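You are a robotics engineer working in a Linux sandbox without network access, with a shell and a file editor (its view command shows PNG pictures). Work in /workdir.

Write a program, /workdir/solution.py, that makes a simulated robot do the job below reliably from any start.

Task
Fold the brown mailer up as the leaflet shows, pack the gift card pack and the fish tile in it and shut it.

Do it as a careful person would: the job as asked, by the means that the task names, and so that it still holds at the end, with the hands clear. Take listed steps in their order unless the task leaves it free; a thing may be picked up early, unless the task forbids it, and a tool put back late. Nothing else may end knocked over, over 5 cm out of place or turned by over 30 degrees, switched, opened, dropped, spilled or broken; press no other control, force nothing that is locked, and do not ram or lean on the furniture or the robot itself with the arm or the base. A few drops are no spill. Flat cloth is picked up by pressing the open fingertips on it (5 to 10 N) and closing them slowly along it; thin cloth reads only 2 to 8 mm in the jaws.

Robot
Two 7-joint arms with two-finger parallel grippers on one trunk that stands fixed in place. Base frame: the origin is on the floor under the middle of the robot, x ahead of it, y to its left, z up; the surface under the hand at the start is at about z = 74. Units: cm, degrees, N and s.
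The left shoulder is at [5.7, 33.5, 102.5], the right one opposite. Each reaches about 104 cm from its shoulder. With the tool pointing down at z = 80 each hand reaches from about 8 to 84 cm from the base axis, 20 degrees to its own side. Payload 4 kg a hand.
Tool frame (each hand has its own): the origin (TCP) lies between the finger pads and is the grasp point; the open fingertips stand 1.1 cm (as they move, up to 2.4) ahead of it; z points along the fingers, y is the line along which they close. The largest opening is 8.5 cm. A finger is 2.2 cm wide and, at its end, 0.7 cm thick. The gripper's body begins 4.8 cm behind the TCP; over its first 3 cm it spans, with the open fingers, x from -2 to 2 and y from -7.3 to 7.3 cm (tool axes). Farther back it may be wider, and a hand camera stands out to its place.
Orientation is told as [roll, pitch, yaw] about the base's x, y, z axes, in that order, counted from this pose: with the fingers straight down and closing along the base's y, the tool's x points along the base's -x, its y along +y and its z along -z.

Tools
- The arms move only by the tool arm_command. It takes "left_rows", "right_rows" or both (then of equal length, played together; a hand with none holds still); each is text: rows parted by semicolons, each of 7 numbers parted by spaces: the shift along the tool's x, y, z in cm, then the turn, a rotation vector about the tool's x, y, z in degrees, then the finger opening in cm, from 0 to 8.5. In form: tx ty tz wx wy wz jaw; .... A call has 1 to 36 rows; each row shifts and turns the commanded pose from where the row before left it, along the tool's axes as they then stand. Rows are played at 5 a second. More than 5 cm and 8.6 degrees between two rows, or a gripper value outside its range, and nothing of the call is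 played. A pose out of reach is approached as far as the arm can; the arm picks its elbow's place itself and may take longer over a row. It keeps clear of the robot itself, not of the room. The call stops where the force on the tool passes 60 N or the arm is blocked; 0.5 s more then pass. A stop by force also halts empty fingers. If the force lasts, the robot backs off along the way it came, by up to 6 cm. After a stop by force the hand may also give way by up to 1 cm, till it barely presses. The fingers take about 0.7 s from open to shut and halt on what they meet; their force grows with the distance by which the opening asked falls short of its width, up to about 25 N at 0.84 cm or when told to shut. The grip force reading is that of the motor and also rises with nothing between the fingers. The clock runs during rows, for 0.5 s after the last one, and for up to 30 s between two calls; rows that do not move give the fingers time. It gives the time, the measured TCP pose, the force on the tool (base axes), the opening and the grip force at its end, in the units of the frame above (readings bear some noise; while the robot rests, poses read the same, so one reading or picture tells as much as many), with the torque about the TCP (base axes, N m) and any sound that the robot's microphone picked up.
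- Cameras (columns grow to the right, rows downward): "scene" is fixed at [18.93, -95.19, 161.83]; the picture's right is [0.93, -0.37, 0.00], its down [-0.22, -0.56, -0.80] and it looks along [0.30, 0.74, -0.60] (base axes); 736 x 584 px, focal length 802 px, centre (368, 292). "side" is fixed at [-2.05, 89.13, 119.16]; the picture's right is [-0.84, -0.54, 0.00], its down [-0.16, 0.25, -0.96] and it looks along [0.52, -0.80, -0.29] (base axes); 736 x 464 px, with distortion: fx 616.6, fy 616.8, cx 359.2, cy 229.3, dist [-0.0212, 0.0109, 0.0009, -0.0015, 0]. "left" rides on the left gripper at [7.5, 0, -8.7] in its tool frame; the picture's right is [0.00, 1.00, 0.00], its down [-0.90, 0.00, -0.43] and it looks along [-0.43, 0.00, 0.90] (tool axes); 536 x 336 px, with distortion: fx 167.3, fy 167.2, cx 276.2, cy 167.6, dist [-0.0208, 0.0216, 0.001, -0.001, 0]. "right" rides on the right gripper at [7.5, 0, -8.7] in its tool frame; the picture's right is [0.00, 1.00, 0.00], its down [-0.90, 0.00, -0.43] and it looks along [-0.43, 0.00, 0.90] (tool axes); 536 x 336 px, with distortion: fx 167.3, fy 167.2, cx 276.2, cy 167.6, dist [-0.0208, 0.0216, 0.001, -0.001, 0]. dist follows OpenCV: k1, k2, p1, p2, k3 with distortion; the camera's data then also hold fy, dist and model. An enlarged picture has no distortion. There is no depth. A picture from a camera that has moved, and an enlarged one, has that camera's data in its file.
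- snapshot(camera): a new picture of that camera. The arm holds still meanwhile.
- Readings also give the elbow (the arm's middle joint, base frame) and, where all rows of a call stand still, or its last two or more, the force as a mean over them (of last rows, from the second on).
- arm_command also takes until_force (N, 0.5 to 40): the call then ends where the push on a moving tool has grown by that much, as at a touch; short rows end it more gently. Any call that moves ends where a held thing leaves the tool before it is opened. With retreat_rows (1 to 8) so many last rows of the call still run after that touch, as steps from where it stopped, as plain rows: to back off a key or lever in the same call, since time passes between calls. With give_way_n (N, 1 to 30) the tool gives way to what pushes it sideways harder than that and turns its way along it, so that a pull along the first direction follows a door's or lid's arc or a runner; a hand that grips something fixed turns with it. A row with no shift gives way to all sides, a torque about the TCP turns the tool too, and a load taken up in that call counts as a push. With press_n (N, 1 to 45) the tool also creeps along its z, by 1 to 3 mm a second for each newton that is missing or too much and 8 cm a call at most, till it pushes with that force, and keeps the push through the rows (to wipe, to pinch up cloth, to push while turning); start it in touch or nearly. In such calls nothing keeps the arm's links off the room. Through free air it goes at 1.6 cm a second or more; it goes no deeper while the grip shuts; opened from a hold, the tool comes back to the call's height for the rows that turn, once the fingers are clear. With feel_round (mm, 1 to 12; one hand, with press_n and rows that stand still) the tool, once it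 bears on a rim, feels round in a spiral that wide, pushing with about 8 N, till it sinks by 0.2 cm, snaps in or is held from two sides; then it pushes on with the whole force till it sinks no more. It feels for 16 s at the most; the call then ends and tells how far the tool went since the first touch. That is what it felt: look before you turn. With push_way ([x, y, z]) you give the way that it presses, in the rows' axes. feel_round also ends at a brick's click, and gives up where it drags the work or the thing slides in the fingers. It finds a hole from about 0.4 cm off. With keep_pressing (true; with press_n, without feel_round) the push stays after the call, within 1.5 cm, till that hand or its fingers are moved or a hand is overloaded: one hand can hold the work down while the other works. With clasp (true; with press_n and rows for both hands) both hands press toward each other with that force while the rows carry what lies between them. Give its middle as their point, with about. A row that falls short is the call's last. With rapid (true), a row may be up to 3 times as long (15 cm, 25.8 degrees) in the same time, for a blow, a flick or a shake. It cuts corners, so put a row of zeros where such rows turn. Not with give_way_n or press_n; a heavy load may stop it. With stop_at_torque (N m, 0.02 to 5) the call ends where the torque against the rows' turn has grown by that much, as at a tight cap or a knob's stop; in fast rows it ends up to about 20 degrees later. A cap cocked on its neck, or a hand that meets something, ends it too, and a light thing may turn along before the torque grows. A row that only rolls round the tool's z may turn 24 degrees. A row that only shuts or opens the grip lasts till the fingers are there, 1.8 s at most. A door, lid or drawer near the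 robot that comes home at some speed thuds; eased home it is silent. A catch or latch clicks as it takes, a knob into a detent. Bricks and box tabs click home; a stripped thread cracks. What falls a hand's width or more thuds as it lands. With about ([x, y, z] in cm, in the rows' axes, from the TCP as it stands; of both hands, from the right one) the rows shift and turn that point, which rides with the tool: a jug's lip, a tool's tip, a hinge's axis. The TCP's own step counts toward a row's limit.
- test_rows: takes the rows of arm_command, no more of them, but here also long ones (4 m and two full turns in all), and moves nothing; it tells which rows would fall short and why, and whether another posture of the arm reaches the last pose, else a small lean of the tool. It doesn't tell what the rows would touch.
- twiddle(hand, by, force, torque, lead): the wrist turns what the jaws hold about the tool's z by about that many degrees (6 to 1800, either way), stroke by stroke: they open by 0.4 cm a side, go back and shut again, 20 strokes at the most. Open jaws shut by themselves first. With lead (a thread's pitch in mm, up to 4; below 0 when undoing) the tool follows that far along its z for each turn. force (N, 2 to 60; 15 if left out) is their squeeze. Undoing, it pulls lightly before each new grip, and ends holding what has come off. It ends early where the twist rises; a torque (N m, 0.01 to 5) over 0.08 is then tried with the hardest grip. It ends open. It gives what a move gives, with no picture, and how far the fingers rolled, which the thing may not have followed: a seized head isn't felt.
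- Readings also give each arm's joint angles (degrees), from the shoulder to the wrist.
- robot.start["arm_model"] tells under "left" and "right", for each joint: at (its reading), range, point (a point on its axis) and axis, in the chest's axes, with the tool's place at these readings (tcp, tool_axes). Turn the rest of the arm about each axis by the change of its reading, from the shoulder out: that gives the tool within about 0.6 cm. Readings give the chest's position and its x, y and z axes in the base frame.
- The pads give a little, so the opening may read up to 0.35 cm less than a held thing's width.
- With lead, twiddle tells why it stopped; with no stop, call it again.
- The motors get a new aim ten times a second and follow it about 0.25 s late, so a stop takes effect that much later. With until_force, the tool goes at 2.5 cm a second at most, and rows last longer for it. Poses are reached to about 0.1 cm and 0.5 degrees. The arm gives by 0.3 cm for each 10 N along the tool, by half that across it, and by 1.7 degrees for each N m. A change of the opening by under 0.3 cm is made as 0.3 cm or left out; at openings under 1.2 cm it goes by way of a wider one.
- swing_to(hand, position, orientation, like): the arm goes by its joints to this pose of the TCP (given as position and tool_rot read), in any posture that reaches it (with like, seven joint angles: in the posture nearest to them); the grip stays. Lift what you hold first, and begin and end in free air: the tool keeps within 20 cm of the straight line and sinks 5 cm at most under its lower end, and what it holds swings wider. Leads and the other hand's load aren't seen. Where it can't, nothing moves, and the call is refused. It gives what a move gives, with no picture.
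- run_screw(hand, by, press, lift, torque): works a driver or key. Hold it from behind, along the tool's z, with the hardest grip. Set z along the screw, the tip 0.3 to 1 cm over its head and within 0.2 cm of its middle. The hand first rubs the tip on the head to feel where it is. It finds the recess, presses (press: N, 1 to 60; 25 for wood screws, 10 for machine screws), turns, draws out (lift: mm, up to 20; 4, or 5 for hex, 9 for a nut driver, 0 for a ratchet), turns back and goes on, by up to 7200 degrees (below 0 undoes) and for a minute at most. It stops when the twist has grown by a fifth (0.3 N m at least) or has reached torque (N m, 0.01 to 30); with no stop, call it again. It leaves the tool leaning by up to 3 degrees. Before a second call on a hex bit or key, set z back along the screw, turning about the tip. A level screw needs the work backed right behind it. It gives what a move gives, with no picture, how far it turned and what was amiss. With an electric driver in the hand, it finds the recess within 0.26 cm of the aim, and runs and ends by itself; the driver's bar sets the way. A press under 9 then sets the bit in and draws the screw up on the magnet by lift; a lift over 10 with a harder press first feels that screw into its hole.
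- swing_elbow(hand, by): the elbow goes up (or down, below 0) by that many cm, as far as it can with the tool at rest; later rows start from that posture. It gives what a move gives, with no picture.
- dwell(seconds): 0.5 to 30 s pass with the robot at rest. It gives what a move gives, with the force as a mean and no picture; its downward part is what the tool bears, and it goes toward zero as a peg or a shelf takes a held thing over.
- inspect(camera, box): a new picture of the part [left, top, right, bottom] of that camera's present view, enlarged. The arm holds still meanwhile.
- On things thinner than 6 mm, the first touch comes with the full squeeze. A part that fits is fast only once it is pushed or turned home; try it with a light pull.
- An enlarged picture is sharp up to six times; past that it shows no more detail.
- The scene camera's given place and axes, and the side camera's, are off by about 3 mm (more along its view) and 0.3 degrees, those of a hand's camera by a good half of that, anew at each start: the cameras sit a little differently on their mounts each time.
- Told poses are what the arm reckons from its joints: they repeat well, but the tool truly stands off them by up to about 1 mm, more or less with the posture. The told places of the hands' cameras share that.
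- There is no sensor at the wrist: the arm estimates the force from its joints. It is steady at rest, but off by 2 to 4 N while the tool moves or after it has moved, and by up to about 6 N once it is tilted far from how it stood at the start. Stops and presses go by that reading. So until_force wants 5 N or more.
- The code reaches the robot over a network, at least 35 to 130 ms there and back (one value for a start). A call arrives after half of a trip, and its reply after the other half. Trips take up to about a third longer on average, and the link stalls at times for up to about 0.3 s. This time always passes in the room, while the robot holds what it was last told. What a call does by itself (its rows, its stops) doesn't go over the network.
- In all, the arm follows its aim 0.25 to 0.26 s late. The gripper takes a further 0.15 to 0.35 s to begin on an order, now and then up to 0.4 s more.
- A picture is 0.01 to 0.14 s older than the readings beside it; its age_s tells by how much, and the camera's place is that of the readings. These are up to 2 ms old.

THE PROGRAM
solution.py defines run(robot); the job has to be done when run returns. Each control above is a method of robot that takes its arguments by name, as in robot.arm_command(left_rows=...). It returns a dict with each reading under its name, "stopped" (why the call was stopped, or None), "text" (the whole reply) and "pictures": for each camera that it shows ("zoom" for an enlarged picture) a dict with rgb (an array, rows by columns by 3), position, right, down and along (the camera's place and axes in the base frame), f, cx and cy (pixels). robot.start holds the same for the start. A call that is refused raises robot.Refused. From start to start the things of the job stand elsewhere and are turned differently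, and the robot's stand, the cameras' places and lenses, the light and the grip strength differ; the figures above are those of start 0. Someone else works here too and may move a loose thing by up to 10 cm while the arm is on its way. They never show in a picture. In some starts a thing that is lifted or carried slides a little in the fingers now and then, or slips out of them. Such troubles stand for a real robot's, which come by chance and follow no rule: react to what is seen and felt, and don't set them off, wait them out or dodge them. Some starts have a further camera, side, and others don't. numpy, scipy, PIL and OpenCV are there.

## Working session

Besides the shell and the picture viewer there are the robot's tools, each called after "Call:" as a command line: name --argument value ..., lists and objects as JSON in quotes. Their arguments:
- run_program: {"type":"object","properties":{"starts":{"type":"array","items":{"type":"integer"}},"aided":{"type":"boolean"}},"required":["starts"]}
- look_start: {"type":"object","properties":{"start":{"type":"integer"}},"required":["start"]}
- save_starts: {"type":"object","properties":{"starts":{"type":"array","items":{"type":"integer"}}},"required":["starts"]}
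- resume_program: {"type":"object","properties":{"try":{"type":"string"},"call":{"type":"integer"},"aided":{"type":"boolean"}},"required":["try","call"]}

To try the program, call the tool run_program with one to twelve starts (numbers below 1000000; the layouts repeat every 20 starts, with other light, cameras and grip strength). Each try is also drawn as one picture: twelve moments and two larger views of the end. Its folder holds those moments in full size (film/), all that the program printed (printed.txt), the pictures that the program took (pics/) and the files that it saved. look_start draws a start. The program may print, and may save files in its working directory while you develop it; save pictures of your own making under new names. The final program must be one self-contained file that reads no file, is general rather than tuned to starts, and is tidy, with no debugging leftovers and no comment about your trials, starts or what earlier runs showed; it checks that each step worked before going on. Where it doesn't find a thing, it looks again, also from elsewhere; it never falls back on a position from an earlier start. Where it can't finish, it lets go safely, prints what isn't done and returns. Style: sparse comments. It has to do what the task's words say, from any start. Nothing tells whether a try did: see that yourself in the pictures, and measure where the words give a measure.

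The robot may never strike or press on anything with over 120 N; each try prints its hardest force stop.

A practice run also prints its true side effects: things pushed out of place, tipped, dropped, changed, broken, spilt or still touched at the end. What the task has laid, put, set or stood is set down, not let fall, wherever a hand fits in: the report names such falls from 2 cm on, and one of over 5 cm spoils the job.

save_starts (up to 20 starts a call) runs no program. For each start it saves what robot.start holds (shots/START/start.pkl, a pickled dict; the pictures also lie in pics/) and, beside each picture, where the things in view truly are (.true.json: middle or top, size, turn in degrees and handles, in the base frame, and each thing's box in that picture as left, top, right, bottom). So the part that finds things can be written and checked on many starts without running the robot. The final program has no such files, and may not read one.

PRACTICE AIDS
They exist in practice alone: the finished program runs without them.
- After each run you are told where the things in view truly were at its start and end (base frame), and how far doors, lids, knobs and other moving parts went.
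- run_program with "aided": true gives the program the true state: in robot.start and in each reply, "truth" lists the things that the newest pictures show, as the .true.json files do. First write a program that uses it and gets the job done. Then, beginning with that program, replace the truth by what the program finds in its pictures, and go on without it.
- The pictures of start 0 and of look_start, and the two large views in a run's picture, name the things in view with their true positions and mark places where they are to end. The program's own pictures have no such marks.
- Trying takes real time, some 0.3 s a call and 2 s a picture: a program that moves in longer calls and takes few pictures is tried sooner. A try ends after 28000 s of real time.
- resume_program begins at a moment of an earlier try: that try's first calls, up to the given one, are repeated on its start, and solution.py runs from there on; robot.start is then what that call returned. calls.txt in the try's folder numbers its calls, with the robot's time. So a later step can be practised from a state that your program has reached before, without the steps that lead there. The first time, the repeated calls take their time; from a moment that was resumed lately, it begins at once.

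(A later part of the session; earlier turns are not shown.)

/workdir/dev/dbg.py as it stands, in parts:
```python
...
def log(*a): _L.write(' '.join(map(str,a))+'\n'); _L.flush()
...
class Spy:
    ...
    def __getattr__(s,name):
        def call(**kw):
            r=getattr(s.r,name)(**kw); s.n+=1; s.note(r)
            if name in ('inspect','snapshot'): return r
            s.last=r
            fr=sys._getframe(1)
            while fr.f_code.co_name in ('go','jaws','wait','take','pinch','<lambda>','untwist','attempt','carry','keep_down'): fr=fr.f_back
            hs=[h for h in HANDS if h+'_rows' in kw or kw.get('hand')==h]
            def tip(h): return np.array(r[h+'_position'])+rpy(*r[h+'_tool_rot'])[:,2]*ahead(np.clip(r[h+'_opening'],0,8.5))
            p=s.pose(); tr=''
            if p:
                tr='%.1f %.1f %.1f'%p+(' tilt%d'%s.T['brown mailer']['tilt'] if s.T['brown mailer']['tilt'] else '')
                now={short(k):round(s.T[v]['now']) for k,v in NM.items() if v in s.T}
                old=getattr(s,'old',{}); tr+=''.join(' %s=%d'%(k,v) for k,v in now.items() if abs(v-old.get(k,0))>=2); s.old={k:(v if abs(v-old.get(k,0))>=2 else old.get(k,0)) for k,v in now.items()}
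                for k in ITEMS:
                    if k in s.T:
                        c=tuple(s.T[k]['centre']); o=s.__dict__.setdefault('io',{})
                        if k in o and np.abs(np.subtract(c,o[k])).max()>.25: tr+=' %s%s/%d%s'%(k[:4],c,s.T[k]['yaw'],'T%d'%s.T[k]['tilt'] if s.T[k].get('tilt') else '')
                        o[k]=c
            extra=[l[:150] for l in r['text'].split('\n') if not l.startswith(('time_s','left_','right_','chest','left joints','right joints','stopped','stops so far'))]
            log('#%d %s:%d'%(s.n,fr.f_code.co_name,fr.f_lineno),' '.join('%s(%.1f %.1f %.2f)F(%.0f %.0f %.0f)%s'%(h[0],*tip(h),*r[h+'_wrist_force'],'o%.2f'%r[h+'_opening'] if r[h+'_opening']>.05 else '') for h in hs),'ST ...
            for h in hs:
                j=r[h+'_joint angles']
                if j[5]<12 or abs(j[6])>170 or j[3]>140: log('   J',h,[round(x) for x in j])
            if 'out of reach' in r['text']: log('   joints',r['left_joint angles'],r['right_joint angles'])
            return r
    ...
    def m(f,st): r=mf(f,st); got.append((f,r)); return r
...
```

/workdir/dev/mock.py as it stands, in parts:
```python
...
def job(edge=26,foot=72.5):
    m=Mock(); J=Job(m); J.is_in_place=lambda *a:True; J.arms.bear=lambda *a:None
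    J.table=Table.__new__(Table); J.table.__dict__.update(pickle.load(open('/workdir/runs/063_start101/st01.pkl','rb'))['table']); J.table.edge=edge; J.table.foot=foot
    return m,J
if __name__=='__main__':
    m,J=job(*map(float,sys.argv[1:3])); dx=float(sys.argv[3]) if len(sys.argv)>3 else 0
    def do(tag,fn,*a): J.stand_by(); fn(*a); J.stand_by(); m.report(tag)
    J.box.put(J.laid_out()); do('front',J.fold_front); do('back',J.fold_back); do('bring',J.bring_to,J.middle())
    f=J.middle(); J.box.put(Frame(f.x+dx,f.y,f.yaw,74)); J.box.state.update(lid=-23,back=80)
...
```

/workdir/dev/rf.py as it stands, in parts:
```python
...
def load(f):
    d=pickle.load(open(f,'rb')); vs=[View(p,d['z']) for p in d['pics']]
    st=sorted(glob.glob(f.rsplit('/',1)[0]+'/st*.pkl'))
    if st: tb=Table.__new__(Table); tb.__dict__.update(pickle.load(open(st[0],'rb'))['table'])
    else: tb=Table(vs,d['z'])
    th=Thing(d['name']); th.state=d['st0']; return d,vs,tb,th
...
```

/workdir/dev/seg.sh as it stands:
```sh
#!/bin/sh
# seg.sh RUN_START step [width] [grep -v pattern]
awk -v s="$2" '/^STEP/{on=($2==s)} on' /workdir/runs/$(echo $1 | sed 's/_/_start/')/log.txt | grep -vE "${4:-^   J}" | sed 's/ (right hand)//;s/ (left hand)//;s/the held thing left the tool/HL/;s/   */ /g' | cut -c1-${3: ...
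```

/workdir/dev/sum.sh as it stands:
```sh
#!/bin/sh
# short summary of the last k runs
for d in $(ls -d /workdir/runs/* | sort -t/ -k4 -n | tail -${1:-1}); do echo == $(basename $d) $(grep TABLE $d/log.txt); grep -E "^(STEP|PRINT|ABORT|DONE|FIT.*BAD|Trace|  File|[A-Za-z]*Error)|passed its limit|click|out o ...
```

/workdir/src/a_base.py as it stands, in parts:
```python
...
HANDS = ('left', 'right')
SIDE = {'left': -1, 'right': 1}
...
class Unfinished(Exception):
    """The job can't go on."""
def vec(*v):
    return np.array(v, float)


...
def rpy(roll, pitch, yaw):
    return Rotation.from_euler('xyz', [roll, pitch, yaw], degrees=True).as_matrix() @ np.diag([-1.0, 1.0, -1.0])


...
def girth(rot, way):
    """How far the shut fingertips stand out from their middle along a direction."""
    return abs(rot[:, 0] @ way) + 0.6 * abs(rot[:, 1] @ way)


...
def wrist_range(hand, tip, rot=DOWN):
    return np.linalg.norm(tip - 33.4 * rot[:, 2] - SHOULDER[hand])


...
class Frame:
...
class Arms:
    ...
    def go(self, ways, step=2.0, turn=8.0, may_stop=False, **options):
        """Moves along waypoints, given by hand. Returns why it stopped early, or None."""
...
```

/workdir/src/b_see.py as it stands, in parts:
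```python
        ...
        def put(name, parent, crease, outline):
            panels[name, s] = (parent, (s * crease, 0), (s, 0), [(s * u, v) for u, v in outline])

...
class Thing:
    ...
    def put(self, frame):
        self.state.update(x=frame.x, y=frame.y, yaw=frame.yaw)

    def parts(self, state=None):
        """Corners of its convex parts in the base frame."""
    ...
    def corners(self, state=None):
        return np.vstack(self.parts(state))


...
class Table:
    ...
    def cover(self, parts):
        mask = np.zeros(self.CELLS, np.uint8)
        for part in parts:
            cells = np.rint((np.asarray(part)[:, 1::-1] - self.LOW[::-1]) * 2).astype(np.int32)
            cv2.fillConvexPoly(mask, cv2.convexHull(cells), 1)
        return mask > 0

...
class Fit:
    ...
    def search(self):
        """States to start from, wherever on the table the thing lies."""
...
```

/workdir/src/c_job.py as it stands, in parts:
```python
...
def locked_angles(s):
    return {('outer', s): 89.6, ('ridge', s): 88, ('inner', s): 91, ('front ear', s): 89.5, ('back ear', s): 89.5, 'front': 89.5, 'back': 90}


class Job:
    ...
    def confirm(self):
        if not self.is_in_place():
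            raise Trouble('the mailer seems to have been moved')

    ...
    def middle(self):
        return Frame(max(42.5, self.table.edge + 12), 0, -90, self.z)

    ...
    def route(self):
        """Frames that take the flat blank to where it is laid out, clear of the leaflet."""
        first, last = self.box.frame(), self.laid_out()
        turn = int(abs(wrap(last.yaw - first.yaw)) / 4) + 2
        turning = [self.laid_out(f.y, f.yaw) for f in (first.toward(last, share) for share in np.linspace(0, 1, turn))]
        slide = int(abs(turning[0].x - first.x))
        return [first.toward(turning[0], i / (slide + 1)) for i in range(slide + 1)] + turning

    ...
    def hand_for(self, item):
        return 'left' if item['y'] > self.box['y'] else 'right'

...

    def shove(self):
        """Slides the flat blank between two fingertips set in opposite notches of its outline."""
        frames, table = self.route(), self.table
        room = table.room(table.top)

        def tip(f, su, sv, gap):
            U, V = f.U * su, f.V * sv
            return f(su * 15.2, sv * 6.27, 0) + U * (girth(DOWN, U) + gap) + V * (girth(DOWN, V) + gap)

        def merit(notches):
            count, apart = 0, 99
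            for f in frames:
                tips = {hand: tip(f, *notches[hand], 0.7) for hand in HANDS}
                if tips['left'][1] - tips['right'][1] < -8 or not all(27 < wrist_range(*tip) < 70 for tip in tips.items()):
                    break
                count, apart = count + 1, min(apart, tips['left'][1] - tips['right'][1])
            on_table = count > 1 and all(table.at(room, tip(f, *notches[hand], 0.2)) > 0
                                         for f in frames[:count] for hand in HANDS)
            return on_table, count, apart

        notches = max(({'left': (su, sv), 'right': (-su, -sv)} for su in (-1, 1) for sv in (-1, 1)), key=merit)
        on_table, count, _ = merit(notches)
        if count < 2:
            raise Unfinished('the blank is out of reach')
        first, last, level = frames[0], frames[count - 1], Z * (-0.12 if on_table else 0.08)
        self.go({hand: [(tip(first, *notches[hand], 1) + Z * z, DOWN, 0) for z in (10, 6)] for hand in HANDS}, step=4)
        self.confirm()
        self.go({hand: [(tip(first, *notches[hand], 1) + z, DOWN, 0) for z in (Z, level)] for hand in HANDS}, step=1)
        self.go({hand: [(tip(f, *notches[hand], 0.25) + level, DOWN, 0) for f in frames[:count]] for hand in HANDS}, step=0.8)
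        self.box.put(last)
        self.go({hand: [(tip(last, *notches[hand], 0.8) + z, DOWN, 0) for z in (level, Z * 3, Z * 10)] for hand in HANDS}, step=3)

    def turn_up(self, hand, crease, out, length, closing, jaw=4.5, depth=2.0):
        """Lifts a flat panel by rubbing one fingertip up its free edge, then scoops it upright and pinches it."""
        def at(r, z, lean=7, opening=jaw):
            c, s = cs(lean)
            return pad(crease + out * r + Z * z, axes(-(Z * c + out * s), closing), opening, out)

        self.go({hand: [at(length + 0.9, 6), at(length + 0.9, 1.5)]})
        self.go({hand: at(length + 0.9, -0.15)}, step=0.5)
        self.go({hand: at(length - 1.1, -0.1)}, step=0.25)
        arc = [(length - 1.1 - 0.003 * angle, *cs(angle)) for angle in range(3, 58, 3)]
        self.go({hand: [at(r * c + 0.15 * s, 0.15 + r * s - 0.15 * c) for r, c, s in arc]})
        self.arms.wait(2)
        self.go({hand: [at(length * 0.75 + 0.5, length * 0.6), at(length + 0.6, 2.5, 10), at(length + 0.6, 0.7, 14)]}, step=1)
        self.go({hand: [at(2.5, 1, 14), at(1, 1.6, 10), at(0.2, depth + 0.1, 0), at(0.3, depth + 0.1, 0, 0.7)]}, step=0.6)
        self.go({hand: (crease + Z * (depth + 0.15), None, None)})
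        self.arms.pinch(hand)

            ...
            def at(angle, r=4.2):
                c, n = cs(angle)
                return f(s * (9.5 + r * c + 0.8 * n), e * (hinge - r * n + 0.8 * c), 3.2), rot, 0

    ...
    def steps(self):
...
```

Call:
resume_program --try "076_start117" --call 267 --aided true

```text
start 117: the program ran to its end; ended at 843 s after 198 calls; force stops 0; side effects: order cards was dropped, not set down; gift card pack was let fall 7 cm into its place; picture: runs/080_start117/film.png
truly, at the start (base frame, cm): brown mailer middle [39.3, -6.1, 74.1], turned -71.0 degrees; gift card pack middle [58.8, -28.5, 74.8], turned -33.0 degrees; brown mailer inside top [39.7, -6.0, 74.3], turned -71.0 degrees; fish tile middle [60.6, 26.3, 74.8], turned -172.0 degrees; brown mailer left lid wing middle [53.3, 10.1, 74.1], turned to 0.0 degrees (shut 90.0, open 0.0); brown mailer left back ear middle [44.0, 8.3, 74.1], turned to 0.0 degrees (shut 90.0, open 0.0); brown mailer lid middle [56.6, -0.3, 74.1], turned to -0.0 degrees (shut 90.0, open 0.0); brown mailer right inner wall middle [45.6, -24.7, 74.1], turned to 0.0 degrees (shut 90.0, open 0.0); brown mailer tuck flap middle [64.9, 2.4, 74.1], turned to -0.0 degrees (shut 90.0, open 0.0); brown mailer right wall top middle [44.5, -21.6, 74.1], turned to 0.0 degrees (shut 90.0, open 0.0); brown mailer back wall middle [48.1, -3.2, 74.1], turned to -0.0 degrees (shut 90.0, open 0.0); brown mailer right outer wall middle [43.4, -18.4, 74.1], turned to 0.0 degrees (shut 90.0, open 0.0); brown mailer right back ear middle [51.8, -14.9, 74.1], turned to 0.0 degrees (shut 90.0, open 0.0); brown mailer left outer wall middle [35.2, 6.1, 74.1], turned to 0.0 degrees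 (shut 90.0, open 0.0); brown mailer left wall top middle [34.2, 9.3, 74.1], turned to 0.0 degrees (shut 90.0, open 0.0); brown mailer left inner wall middle [33.1, 12.5, 74.1], turned to 0.0 degrees (shut 90.0, open 0.0)
truly, at the end (base frame, cm): brown mailer middle [41.1, -0.1, 74.1], turned -94.0 degrees; gift card pack middle [40.5, -3.1, 75.1], turned -92.0 degrees; brown mailer inside top [41.5, -0.1, 74.3], turned -94.0 degrees; fish tile middle [41.2, 3.8, 75.1], turned -94.0 degrees; brown mailer left wall top middle [41.8, 9.4, 80.3], turned to 79.7 degrees (shut 90.0, open 0.0); brown mailer right wall top middle [40.5, -9.6, 80.3], turned to 85.3 degrees (shut 90.0, open 0.0); brown mailer left lid wing middle [41.7, 8.5, 77.8], turned to 92.9 degrees (shut 90.0, open 0.0); brown mailer left outer wall middle [41.8, 9.8, 77.2], turned to 89.6 degrees (shut 90.0, open 0.0); brown mailer right back ear middle [43.8, -9.8, 77.0], turned to 89.6 degrees (shut 90.0, open 0.0); brown mailer left inner wall middle [41.7, 9.1, 77.4], turned to 99.5 degrees (shut 90.0, open 0.0); brown mailer right lid wing middle [40.5, -8.6, 77.8], turned to 94.1 degrees (shut 90.0, open 0.0); brown mailer right outer wall middle [40.5, -9.9, 77.2], turned to 89.6 degrees (shut 90.0, open 0.0); brown mailer right inner wall middle [40.5, -9.2, 77.3], turned to 94.0 degrees (shut 90.0, open 0.0); brown mailer left front ear middle [38.3, 9.7, 77.1], turned to 89.5 degrees (shut 90.0, open 0.0); brown mailer right front ear middle [37.0, -9.3, 77.1], turned to 89.5 degrees (shut 90.0, open 0.0); brown mailer lid middle [41.2, -0.1, 80.0], turned to 90.7 degrees (shut 90.0, open 0.0)
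truly, parts that move: brown mailer left lid wing turns from 90 (shut) to 0 (open) degrees: 0 at the start, 0 to 93 on the way, 92.9 at the end; brown mailer left back ear turns from 90 (shut) to 0 (open) degrees: 0 at the start, 0 to 89.6 on the way, 89.6 at the end; brown mailer lid turns from 90 (shut) to 0 (open) degrees: -0 at the start, -25.8 to 90.7 on the way, 90.7 at the end; brown mailer right inner wall turns from 90 (shut) to 0 (open) degrees: 0 at the start, 0 to 94 on the way, 94 at the end; brown mailer tuck flap turns from 90 (shut) to 0 (open) degrees: -0 at the start, -0 to 118 on the way, 88.9 at the end; brown mailer right wall top turns from 90 (shut) to 0 (open) degrees: 0 at the start, 0 to 85.4 on the way, 85.3 at the end; brown mailer back wall turns from 90 (shut) to 0 (open) degrees: -0 at the start, -0 to 91.3 on the way, 91.2 at the end; brown mailer right outer wall turns from 90 (shut) to 0 (open) degrees: 0 at the start, 0 to 89.6 on the way, 89.6 at the end
packing the gift card pack: dropped
packing the fish tile: dropped
packing the fish tile: dropped
```

```bash
cd /workdir; sh dev/sum.sh 1 150 30
```

```text
== 080_start117
S 10@267
PRINT DROP gift card pack 7 [ 2.25 -0.92  1.16] 0.7099999999999653 180
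PRINT packing the gift card pack: dropped
FIT@301 gift c BAD m 1.00 1.00 (75.4 -65.8 40.0) err 35.13 -63.70 -54.0 
S 11@301
PRINT DROP fish tile 11.5 [-15.78  -0.55   0.86] 3.95499999999997 180
PRINT packing the fish tile: dropped
PRINT DROP fish tile 5 [-17.67  -1.45   0.86] -20.900000000000006 180
PRINT packing the fish tile: dropped
S 12@413 13@441
DONE t=843
```

```bash
cd /workdir; sh dev/seg.sh 080_117 11 150 | grep -B7 -A1 "DROP fish tile 5"
```

```text
#355 pack:850 l(41.4 12.9 75.78)F(-1 -0 1)o5.41 | 42.6 -8.1 -90.0 fish(41.1, 12.8, 75.9)/-89T180
FIT@356 fish t ok m 0.05 (41.6 13.0 91.2) err 0.51 0.18 0.2 
CONF@357 m 0.02 err 0.23 0.05 0.9
#358 pack:858 l(41.4 6.9 82.38)F(-0 -1 3)o4.32 STOP 5: HL | 42.6 -8.1 -90.0 fish(41.1, 9.6, 74.8)/-110T180
#359 pack:858 l(42.0 -3.1 82.55)F(-0 -2 3)o4.64 | 42.6 -8.1 -90.0
#360 pack:858 l(42.0 -3.0 82.53)F(0 -2 4)o7.04 | 42.6 -8.1 -90.0
#361 pack:858 | 42.6 -8.1 -90.0
PRINT DROP fish tile 5 [-17.67 -1.45 0.86] -20.900000000000006 180
PRINT packing the fish tile: dropped
```

```bash
cd /workdir; python3 - <<'E'
import json,glob,re
for k in range(100,120):
    T={}
    for f in glob.glob('shots/%d/**/*.true.json'%k,recursive=True):
        d=json.load(open(f)); 
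        for t in (d if isinstance(d,list) else d.get('things',d)): T[t['name']]=t
    tb=[re.search(r'edge (\S+) foot (\S+)',open(f).read()) for f in sorted(glob.glob('runs/07*_start%d/log.txt'%k)+glob.glob('runs/06*_start%d/log.txt'%k))]
    tb=[m.groups() for m in tb if m][-1:]
    print(k,*['%s(%.0f %.0f %4d)'%(n[:1],*T[n]['centre'][:2],T[n]['yaw']) for n in ('brown mailer','gift card pack','fish tile') if n in T],*tb)
E
```

```text
100 b(49 -6  -32) g(71 -26  165) f(74 25  180) ('26.0', '77.5')
101 b(54 7  152) g(38 -29   17) f(49 33 -170) ('26.0', '72.5')
102 b(38 1  -72) g(71 -24  105) f(42 23  -53) ('21.0', '71.0')
103 b(53 0  172) g(56 -41   65) f(63 20   98) ('25.5', '77.5')
104 b(44 -3  -97) g(49 -37  -31) f(61 35 -131) ('26.0', '76.5')
105 b(38 4 -100) g(52 -25  130) f(64 27  140) ('21.0', '69.5')
106 b(41 2 -104) g(60 -27 -113) f(56 25   28) ('25.5', '76.0')
107 b(52 -10  101) g(41 -36  124) f(54 23  -63) ('21.0', '70.5')
108 b(41 6  155) g(49 -33  156) f(60 28  -49) ('20.5', '71.0')
109 b(43 17  -94) g(66 -18   42) f(58 34  -36) ('25.5', '75.0')
110 b(39 12 -115) g(56 -21  -65) f(54 43  126) ('25.5', '73.5')
111 b(36 -2 -109) g(44 -30   77) f(66 26 -112) ('21.0', '72.5')
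112 b(45 -4  -74) g(64 -24  -36) f(56 34 -133) ('31.0', '80.5')
113 b(40 11  -76) g(64 -4  128) f(49 33 -159) ('21.0', '72.5')
114 b(47 20 -123) g(62 -13  169) f(56 46  113) ('30.5', '83.0')
115 b(33 5 -118) g(61 -25 -162) f(54 29  -87) ('20.5', '72.0')
116 b(47 -1  -82) g(61 -31  -83) f(59 24   -2) ('31.0', '78.0')
117 b(39 -6  -71) g(59 -28  -33) f(61 26 -172) ('20.5', '71.0')
118 b(56 -12    2) g(60 -35   -9) f(69 25 -136) ('30.5', '82.5')
119 b(43 4  -90) g(73 -20   13) f(68 24   93) ('30.5', '80.5')
```

```bash
cd /workdir; cat > dev/rl.py <<'E'
import sys; A=sys.argv[1:]; sys.argv=['x']; exec(open('/workdir/dev/mock.py').read().split("if __name__")[0])
from collections import Counter
from multiprocessing import Pool
tabs=[pickle.load(open(f,'rb'))['table'] for f in sorted(glob.glob('/workdir/runs/07[346]_*/st01.pkl'))]
def one(seed):
    rng=np.random.default_rng(seed); m,J=job(); T=J.table; T.__dict__.update(tabs[rng.integers(len(tabs))])
    room=T.room(T.top); lf=T.room(~T.leaflet)
    for _ in range(999):
        yaw=rng.uniform(-180,180) if rng.random()<.6 else rng.uniform(-125,-60); f=Frame(0,0,yaw,74); c=vec(T.edge+rng.uniform(20,29),rng.uniform(-12,14),74)-f.V*8.7
        J.box.put(Frame(c[0],c[1],yaw,74))
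        if T.at(room,J.box.corners()).min()>0.1 and J.box.corners()[:,0].max()<T.foot-1: break
    else: return ['nolayout']
    free=T.room(~T.cover(J.box.parts())); cy=(c+f.V*8.7)[1]
    for it,s in zip(J.items.values(),(-1,1)):
        for _ in range(999):
            it.put(Frame(T.edge+rng.uniform(17,49),cy+s*rng.uniform(15,40),rng.uniform(-180,180),74))
            if T.at(free,it.corners()).min()>1.5 and T.at(lf,it.corners()).min()>3 and T.at(room,it.corners()).min()>2 and abs(it['y'])<48 and np.hypot(it['x'],it['y'])<79: break
    desc='e%.0f f%.0f '%(T.edge,T.foot)+' '.join('(%.0f %.0f %.0f)'%(t['x'],t['y'],t['yaw']) for t in (J.box,*J.items.values()))
    J.fit=lambda *a,**k:True; J.view=lambda *a,**k:None; out=[]
    def inside(item): J.slots[item.name]=SIDE[J.hand_for(item)] if J.packed else J.slots.pop(item.name,None); J.packed or J.slots.pop(item.name)
    J.look_inside=inside; pk=J.pack
    def pack(item): J.packed=False; pk(item); J.packed=True
    J.pack=pack; n=Counter()
    for nm in('park','shove','bring_to'):
        def w(*a,fn=getattr(J,nm),nm=nm): n[nm]+=1; return fn(*a)
        setattr(J,nm,w)
    globals()['print']=lambda s:out.append(s)
    def flags():
        for k,v in m.seen.items():
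            v=np.array(v); lo,hi=v.min(0),v.max(0)
            out.extend('%s:%d %s'%(k[0],k[1],t) for t,c in (('near',lo[0]<26.5),('far',hi[0]>72.5),('j6',hi[2]>116)) if c)
        m.seen={}
    try:
        S=list(J.steps()); S[0][1](S[0][0]); flags()
        J.box.put(J.middle()); J.box.state.update({**locked_angles(1),**locked_angles(-1),'lid':-25,'tuck':66,('wing',1):94,('wing',-1):94}); J.locked={1,-1}
        for what,st in S[10:12]: st(what); flags()
    except (Trouble,Unfinished) as e: out.append('FAIL '+str(e))
    if n['park']>3 or n['shove']>3: out.append('many')
    return [(o,seed,desc) for o in dict.fromkeys(out)]
cv2.setNumThreads(1)
if __name__=='__main__':
    R=sum(Pool(2).map(one,range(int(A[0]))),[]); C=Counter(r[0] for r in R)
    for k,c in C.most_common(): sys.stdout.write('%d %s | %s\n'%(c,k,' ; '.join('%d %s'%r[1:] for r in R if r[0]==k)[:130]))
E
time python3 dev/rl.py 300
```

```text
1 FAIL the blank is out of reach | 17 e30 f83 (57 -15 21) (69 -34 -80) (68 21 55)
real	0m21.860s
user	0m41.259s
sys	0m0.636s
```

```bash
cd /workdir; sed -i 's/27 < wrist_range(\*tip) < 70/27 < wrist_range(*tip) < 71.5/' src/c_job.py; python3 dev/rl.py 1500
```

```text
93 shove:921 far | 24 e26 f75 (52 13 135) (69 -25 -32) (57 40 -46) ; 47 e26 f76 (61 2 90) (69 -28 -24) (52 35 145) ; 62 e26 f74 (51 -16 40) (61 -40 -
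8 FAIL the blank is out of reach | 17 e30 f83 (57 -15 21) (69 -34 -80) (68 21 55) ; 668 e31 f80 (56 19 149) (54 -23 -58) (54 43 -48) ; 1042 e30 f83 (58 -14 13) (58 -
4 shove:916 far | 187 e31 f80 (54 1 2) (66 -22 -125) (54 43 4) ; 911 e30 f83 (57 -3 12) (56 -27 -112) (72 22 148) ; 927 e31 f80 (55 -5 9) (51 -36 12
2 take_up:792 far | 399 e30 f80 (46 13 -88) (74 -4 10) (65 39 -77) ; 745 e30 f83 (47 9 -63) (77 -10 22) (51 41 39)
2 take_up:793 far | 399 e30 f80 (46 13 -88) (74 -4 10) (65 39 -77) ; 745 e30 f83 (47 9 -63) (77 -10 22) (51 41 39)
1 take_up:795 far | 745 e30 f83 (47 9 -63) (77 -10 22) (51 41 39)
1 take_up:796 far | 745 e30 f83 (47 9 -63) (77 -10 22) (51 41 39)
1 carry:804 far | 745 e30 f83 (47 9 -63) (77 -10 22) (51 41 39)
```

```bash
cd /workdir; python3 - <<'E'
p='src/c_job.py'; s=open(p).read()
a=s[s.index("    def shove("):s.index("    def turn_up(")]
s=s.replace(a,'''    def shove(self):
        """Slides the flat blank between two fingertips set in opposite notches of its outline."""
        frames, table = self.route(), self.table
        room = table.room(table.top)

        def tip(f, notch, gap, z=0.0):
            su, sv, pitch = notch
            U, V, rot = f.U * su, f.V * sv, rpy(0, pitch, 0)
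            return f(su * 15.2, sv * 6.27, z - 0.02 * pitch) + U * (girth(rot, U) + gap) + V * (girth(rot, V) + gap), rot, 0

        def merit(notches):
            count, apart = 0, 99
            for f in frames:
                tips = {hand: tip(f, notches[hand], 0.7)[:2] for hand in HANDS}
                across = tips['left'][0][1] - tips['right'][0][1]
                if across < -8 or not all(27 < wrist_range(hand, *tips[hand]) < 70 for hand in HANDS):
                    break
                count, apart = count + 1, min(apart, across)
            on_table = count > 1 and all(table.at(room, tip(f, notch, 0.2)[0]) > 0 for f in frames[:count] for notch in notches.values())
            return count > 3, on_table, notches['left'][2] + notches['right'][2], count, apart

        notches = max(({'left': (su, sv, left), 'right': (-su, -sv, right)} for su in (-1, 1) for sv in (-1, 1)
                       for left, right in ((0, 0), (-9, 0), (0, -9))), key=merit)
        _, on_table, _, count, _ = merit(notches)
        if count < 2:
            raise Unfinished('the blank is out of reach')
        first, last, level = frames[0], frames[count - 1], -0.12 if on_table else 0.08
        self.go({hand: [tip(first, notches[hand], 1, z) for z in (10, 6)] for hand in HANDS}, step=4)
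        self.confirm()
        self.go({hand: [tip(first, notches[hand], 1, z) for z in (1, level)] for hand in HANDS}, step=1)
        self.go({hand: [tip(f, notches[hand], 0.25, level) for f in frames[:count]] for hand in HANDS}, step=0.8)
        self.box.put(last)
        self.go({hand: [tip(last, notches[hand], 0.8, z) for z in (level, 3, 10)] for hand in HANDS}, step=3)

''')
open(p,'w').write(s)
E
python3 dev/rl.py 1500
```

```text
2 take_up:792 far | 399 e30 f80 (46 13 -88) (74 -4 10) (65 39 -77) ; 745 e30 f83 (47 9 -63) (77 -10 22) (51 41 39)
2 take_up:793 far | 399 e30 f80 (46 13 -88) (74 -4 10) (65 39 -77) ; 745 e30 f83 (47 9 -63) (77 -10 22) (51 41 39)
1 take_up:795 far | 745 e30 f83 (47 9 -63) (77 -10 22) (51 41 39)
1 take_up:796 far | 745 e30 f83 (47 9 -63) (77 -10 22) (51 41 39)
1 carry:804 far | 745 e30 f83 (47 9 -63) (77 -10 22) (51 41 39)
1 FAIL the blank is out of reach | 1240 e20 f71 (34 -0 -88) (51 -26 -41) (68 40 -84)
```

```bash
cd /workdir && wc -l src/* && cat src/a_base.py
```

```text
  271 src/a_base.py
  297 src/b_see.py
  765 src/c_job.py
   13 src/d_run.py
 1346 total
"""Fold the mailer as its leaflet shows, pack the gift card pack and the fish tile in it and shut it.

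Lengths are in cm, angles in degrees. The mailer has its own axes: u to its right, v toward the lid,
z up from the table. A waypoint is (fingertip place, tool axes, jaw opening); None keeps a value.
"""
import re
from itertools import chain

import cv2
import numpy as np
from scipy.spatial.transform import Rotation

X, Y, Z = np.eye(3)
HANDS = ('left', 'right')
SIDE = {'left': -1, 'right': 1}
POSTURE = [-15, 20, -50, 80, 17, 85, 143]
BULGES = np.array([(10, 0, -11), (0, 7.3, -8), (0, -7.3, -8), (-9, 0, -17)])
SHOULDER = {'left': np.array([5.7, 33.5, 102.5]), 'right': np.array([5.7, -33.5, 102.5])}


class Trouble(Exception):
    """A move didn't go as planned; the step may be tried again."""


class Unfinished(Exception):
    """The job can't go on."""


def vec(*v):
    return np.array(v, float)


def unit(v):
    return v / np.linalg.norm(v)


def cs(angle):
    return np.cos(np.radians(angle)), np.sin(np.radians(angle))


def wrap(angle, period=360):
    return (angle + period / 2) % period - period / 2


def turned(rotvec):
    return Rotation.from_rotvec(rotvec, degrees=True).as_matrix()


def rpy(roll, pitch, yaw):
    return Rotation.from_euler('xyz', [roll, pitch, yaw], degrees=True).as_matrix() @ np.diag([-1.0, 1.0, -1.0])


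def axes(z, y):
    z = unit(z)
    y = unit(y - z * (y @ z))
    return np.column_stack([np.cross(y, z), y, z])


DOWN = rpy(0, 0, 0)


def ahead(jaw):
    """How far the fingertips stand ahead of the TCP."""
    return np.sqrt(5.75 ** 2 - (jaw / 2 - 0.55) ** 2) - 3.3


def pad(point, rot, jaw, toward):
    """Waypoint that puts the inner edge of the fingertip on the side `toward` at the point."""
    return point - np.sign(rot[:, 1] @ toward) * jaw / 2 * rot[:, 1], rot, jaw


def girth(rot, way):
    """How far the shut fingertips stand out from their middle along a direction."""
    return abs(rot[:, 0] @ way) + 0.6 * abs(rot[:, 1] @ way)


def touch(point, rot, way):
    """Waypoint at which the shut fingertips, going along `way`, meet the point."""
    return point - way * girth(rot, way), rot, 0


def wrist_range(hand, tip, rot=DOWN):
    return np.linalg.norm(tip - 33.4 * rot[:, 2] - SHOULDER[hand])


def within_reach(hand, tip, rot):
    """The place, drawn toward the shoulder as far as the arm's length asks."""
    way = tip - 33.4 * rot[:, 2] - SHOULDER[hand]
    return tip - unit(way) * max(0, np.linalg.norm(way) - 71)


def hands(side):
    """The hand on that side of the mailer, and the other one."""
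    return ('right', 'left') if side > 0 else ('left', 'right')


class Frame:
    def __init__(self, x, y, yaw, z):
        self.x, self.y, self.yaw = x, y, yaw
        self.origin = vec(x, y, z)
        c, s = cs(yaw)
        self.rot = np.array([[c, -s, 0], [s, c, 0], [0, 0, 1]])
        self.U, self.V = self.rot[:, 0], self.rot[:, 1]

    def __call__(self, u, v, z):
        return self.origin + self.rot @ vec(u, v, z)

    def local(self, point):
        return (point - self.origin) @ self.rot

    def lean(self, to_u, to_v, closing):
        """Tool axes of a hand that points down, its wrist leaning by these angles toward u and v."""
        return axes(-(Z + self.U * np.tan(np.radians(to_u)) + self.V * np.tan(np.radians(to_v))), closing)

    def toward(self, other, share):
        return Frame(self.x + (other.x - self.x) * share, self.y + (other.y - self.y) * share,
                     self.yaw + wrap(other.yaw - self.yaw) * share, self.origin[2])

    def near(self, other, shift, turn):
        return np.hypot(self.x - other.x, self.y - other.y) <= shift and abs(wrap(self.yaw - other.yaw)) <= turn


class Arms:
    """Turns waypoints into rows and keeps track of the commanded poses."""

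    def __init__(self, robot):
        self.robot = robot
        self.reply = robot.start
        self.aim = {}
        self.holding = None
        self.heard = ''
        for hand in HANDS:
            jaw = self.opening(hand)
            self.aim[hand] = (*self.pose(hand), jaw if jaw > 0.4 else 0)

    def pose(self, hand):
        return np.array(self.reply[hand + '_position']), rpy(*self.reply[hand + '_tool_rot'])

    def opening(self, hand):
        return float(np.clip(self.reply[hand + '_opening'], 0, 8.5))

    def tip(self, hand):
        place, rot = self.pose(hand)
        return place + rot[:, 2] * ahead(self.opening(hand))

    def aimed_tip(self, hand):
        place, rot, jaw = self.aim[hand]
        return place + rot[:, 2] * ahead(jaw)

    def lift_force(self, hand):
        return self.reply[hand + '_wrist_force'][2]

    def sync(self, *which):
        for hand in which or HANDS:
            self.aim[hand] = (*self.pose(hand), self.aim[hand][2])

    def take(self, reply):
        self.reply = reply
        self.heard += ' '.join(re.findall(r'heard: (.*)', reply['text']))

    def wait(self, seconds):
        self.take(self.robot.dwell(seconds=seconds))

    def is_twisted(self, hand):
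        """Whether the arm's posture, with the hand pointing down, leaves no room for the turns to come."""
        joints = self.reply[hand + '_joint angles']
        return joints[2] > 20 or abs(joints[4]) > 90 or min(joints[1], *joints[5:]) < 0

    def untwist(self, hand, position):
        self.take(self.robot.swing_to(hand=hand, position=list(position), orientation=[0, 0, 0], like=POSTURE))
        self.sync(hand)

    def trace(self, ways, step, turn):
        """Poses row by row; the hands pass their n-th waypoints together."""
        now = {hand: (self.aimed_tip(hand), *self.aim[hand][1:]) for hand in ways}
        poses = {hand: [] for hand in ways}
        for i in range(max(map(len, ways.values()))):
            legs, count = {}, 1
            for hand, way in ways.items():
                goal = [old if new is None else new for old, new in zip(now[hand], way[min(i, len(way) - 1)])]
                spin = Rotation.from_matrix(now[hand][1].T @ goal[1]).as_rotvec(degrees=True)
                shift = goal[0] - now[hand][0]
                legs[hand] = (now[hand], shift, spin, goal[2])
                count = max(count, int(np.ceil(max(np.linalg.norm(shift) / step, np.linalg.norm(spin) / turn) - 1e-6)))
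                now[hand] = goal
            for hand, ((tip, rot, jaw), shift, spin, last_jaw) in legs.items():
                for share in np.arange(1, count + 1) / count:
                    r, j = rot @ turned(spin * share), jaw + (last_jaw - jaw) * share
                    poses[hand].append((tip + shift * share - r[:, 2] * ahead(j), r, j))
        return poses

    def rows(self, hand, poses):
        place, rot, jaw = self.aim[hand]
        rows = []
        for p, r, jaw in poses:
            shift, spin = rot.T @ (p - place), Rotation.from_matrix(rot.T @ r).as_rotvec(degrees=True)
            shift *= min(1, 4.9 / (np.linalg.norm(shift) + 1e-9))
            spin *= min(1, 8.5 / (np.linalg.norm(spin) + 1e-9))
            rows.append(' '.join('%.4f' % n for n in (*shift, *spin, abs(jaw))))
            place, rot = place + rot @ shift, rot @ turned(spin)
        return ';'.join(rows), (place, rot, jaw)

    def go(self, ways, step=2.0, turn=8.0, may_stop=False, **options):
        """Moves along waypoints, given by hand. Returns why it stopped early, or None."""
        ways = {hand: [way] if isinstance(way, tuple) else way for hand, way in ways.items()}
        if self.holding and self.holding[0] in ways:
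            self.holding = None
        poses = self.trace(ways, step, turn)
        done, restarts = 0, 0
        while done < len(next(iter(poses.values()))):
            call = {hand: self.rows(hand, poses[hand][done:done + 36]) for hand in ways}
            self.take(self.robot.arm_command(**{hand + '_rows': call[hand][0] for hand in ways}, **options))
            self.aim.update({hand: call[hand][1] for hand in ways})
            stopped, text = self.reply['stopped'], self.reply['text']
            if 'out of reach' in text:
                self.sync()
                raise Trouble('a pose is out of reach')
            if not stopped:
                done += 36
                continue
            # A stop slackens both arms, so a hand that holds the work down has to press again.
            self.sync()
            if self.holding:
                self.keep_down(*self.holding)
            if may_stop:
                return stopped
            row = re.search(r'row (\d+)', stopped)
            if 'held thing left' not in stopped or not row or restarts > 3:
                raise Trouble(stopped)
            restarts += 1
            done += int(row[1]) - 1
        return None

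    def attempt(self, ways):
        try:
            return not self.go(ways, step=3, may_stop=True)
        except Trouble:
            return False

    def jaws(self, hand, opening):
        self.go({hand: (None, None, opening)})

    def bear(self, hand, force, idle):
        """Adjusts the downward push of a hand in touch; `idle` is its force reading in free air."""
        for _ in range(5):
            lack = force - (self.lift_force(hand) - idle)
            if abs(lack) < 4:
                break
            goal = self.aimed_tip(hand) - Z * np.clip(lack / 25, -0.6, 0.8)
            self.go({hand: (goal, None, None)}, step=0.4, may_stop=True)

    def hold_down(self, hand, point, rot, force):
        self.go({hand: [(point + Z * 8, rot, 0), (point + Z * 1.8, rot, 0)]}, step=3)
        idle = self.lift_force(hand)
        self.go({hand: (point - Z * 0.4, rot, 0)}, step=0.5)
        self.keep_down(hand, force, idle)

    def keep_down(self, hand, force, idle):
        self.holding = None
        self.bear(hand, force, idle)
        self.holding = (hand, force, idle)

    def ease(self, force):
        self.keep_down(self.holding[0], force, self.holding[2])

    def pinch(self, hand):
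        self.jaws(hand, 0)
        if self.opening(hand) < 0.12:
            raise Trouble('the fingers missed the card')
```

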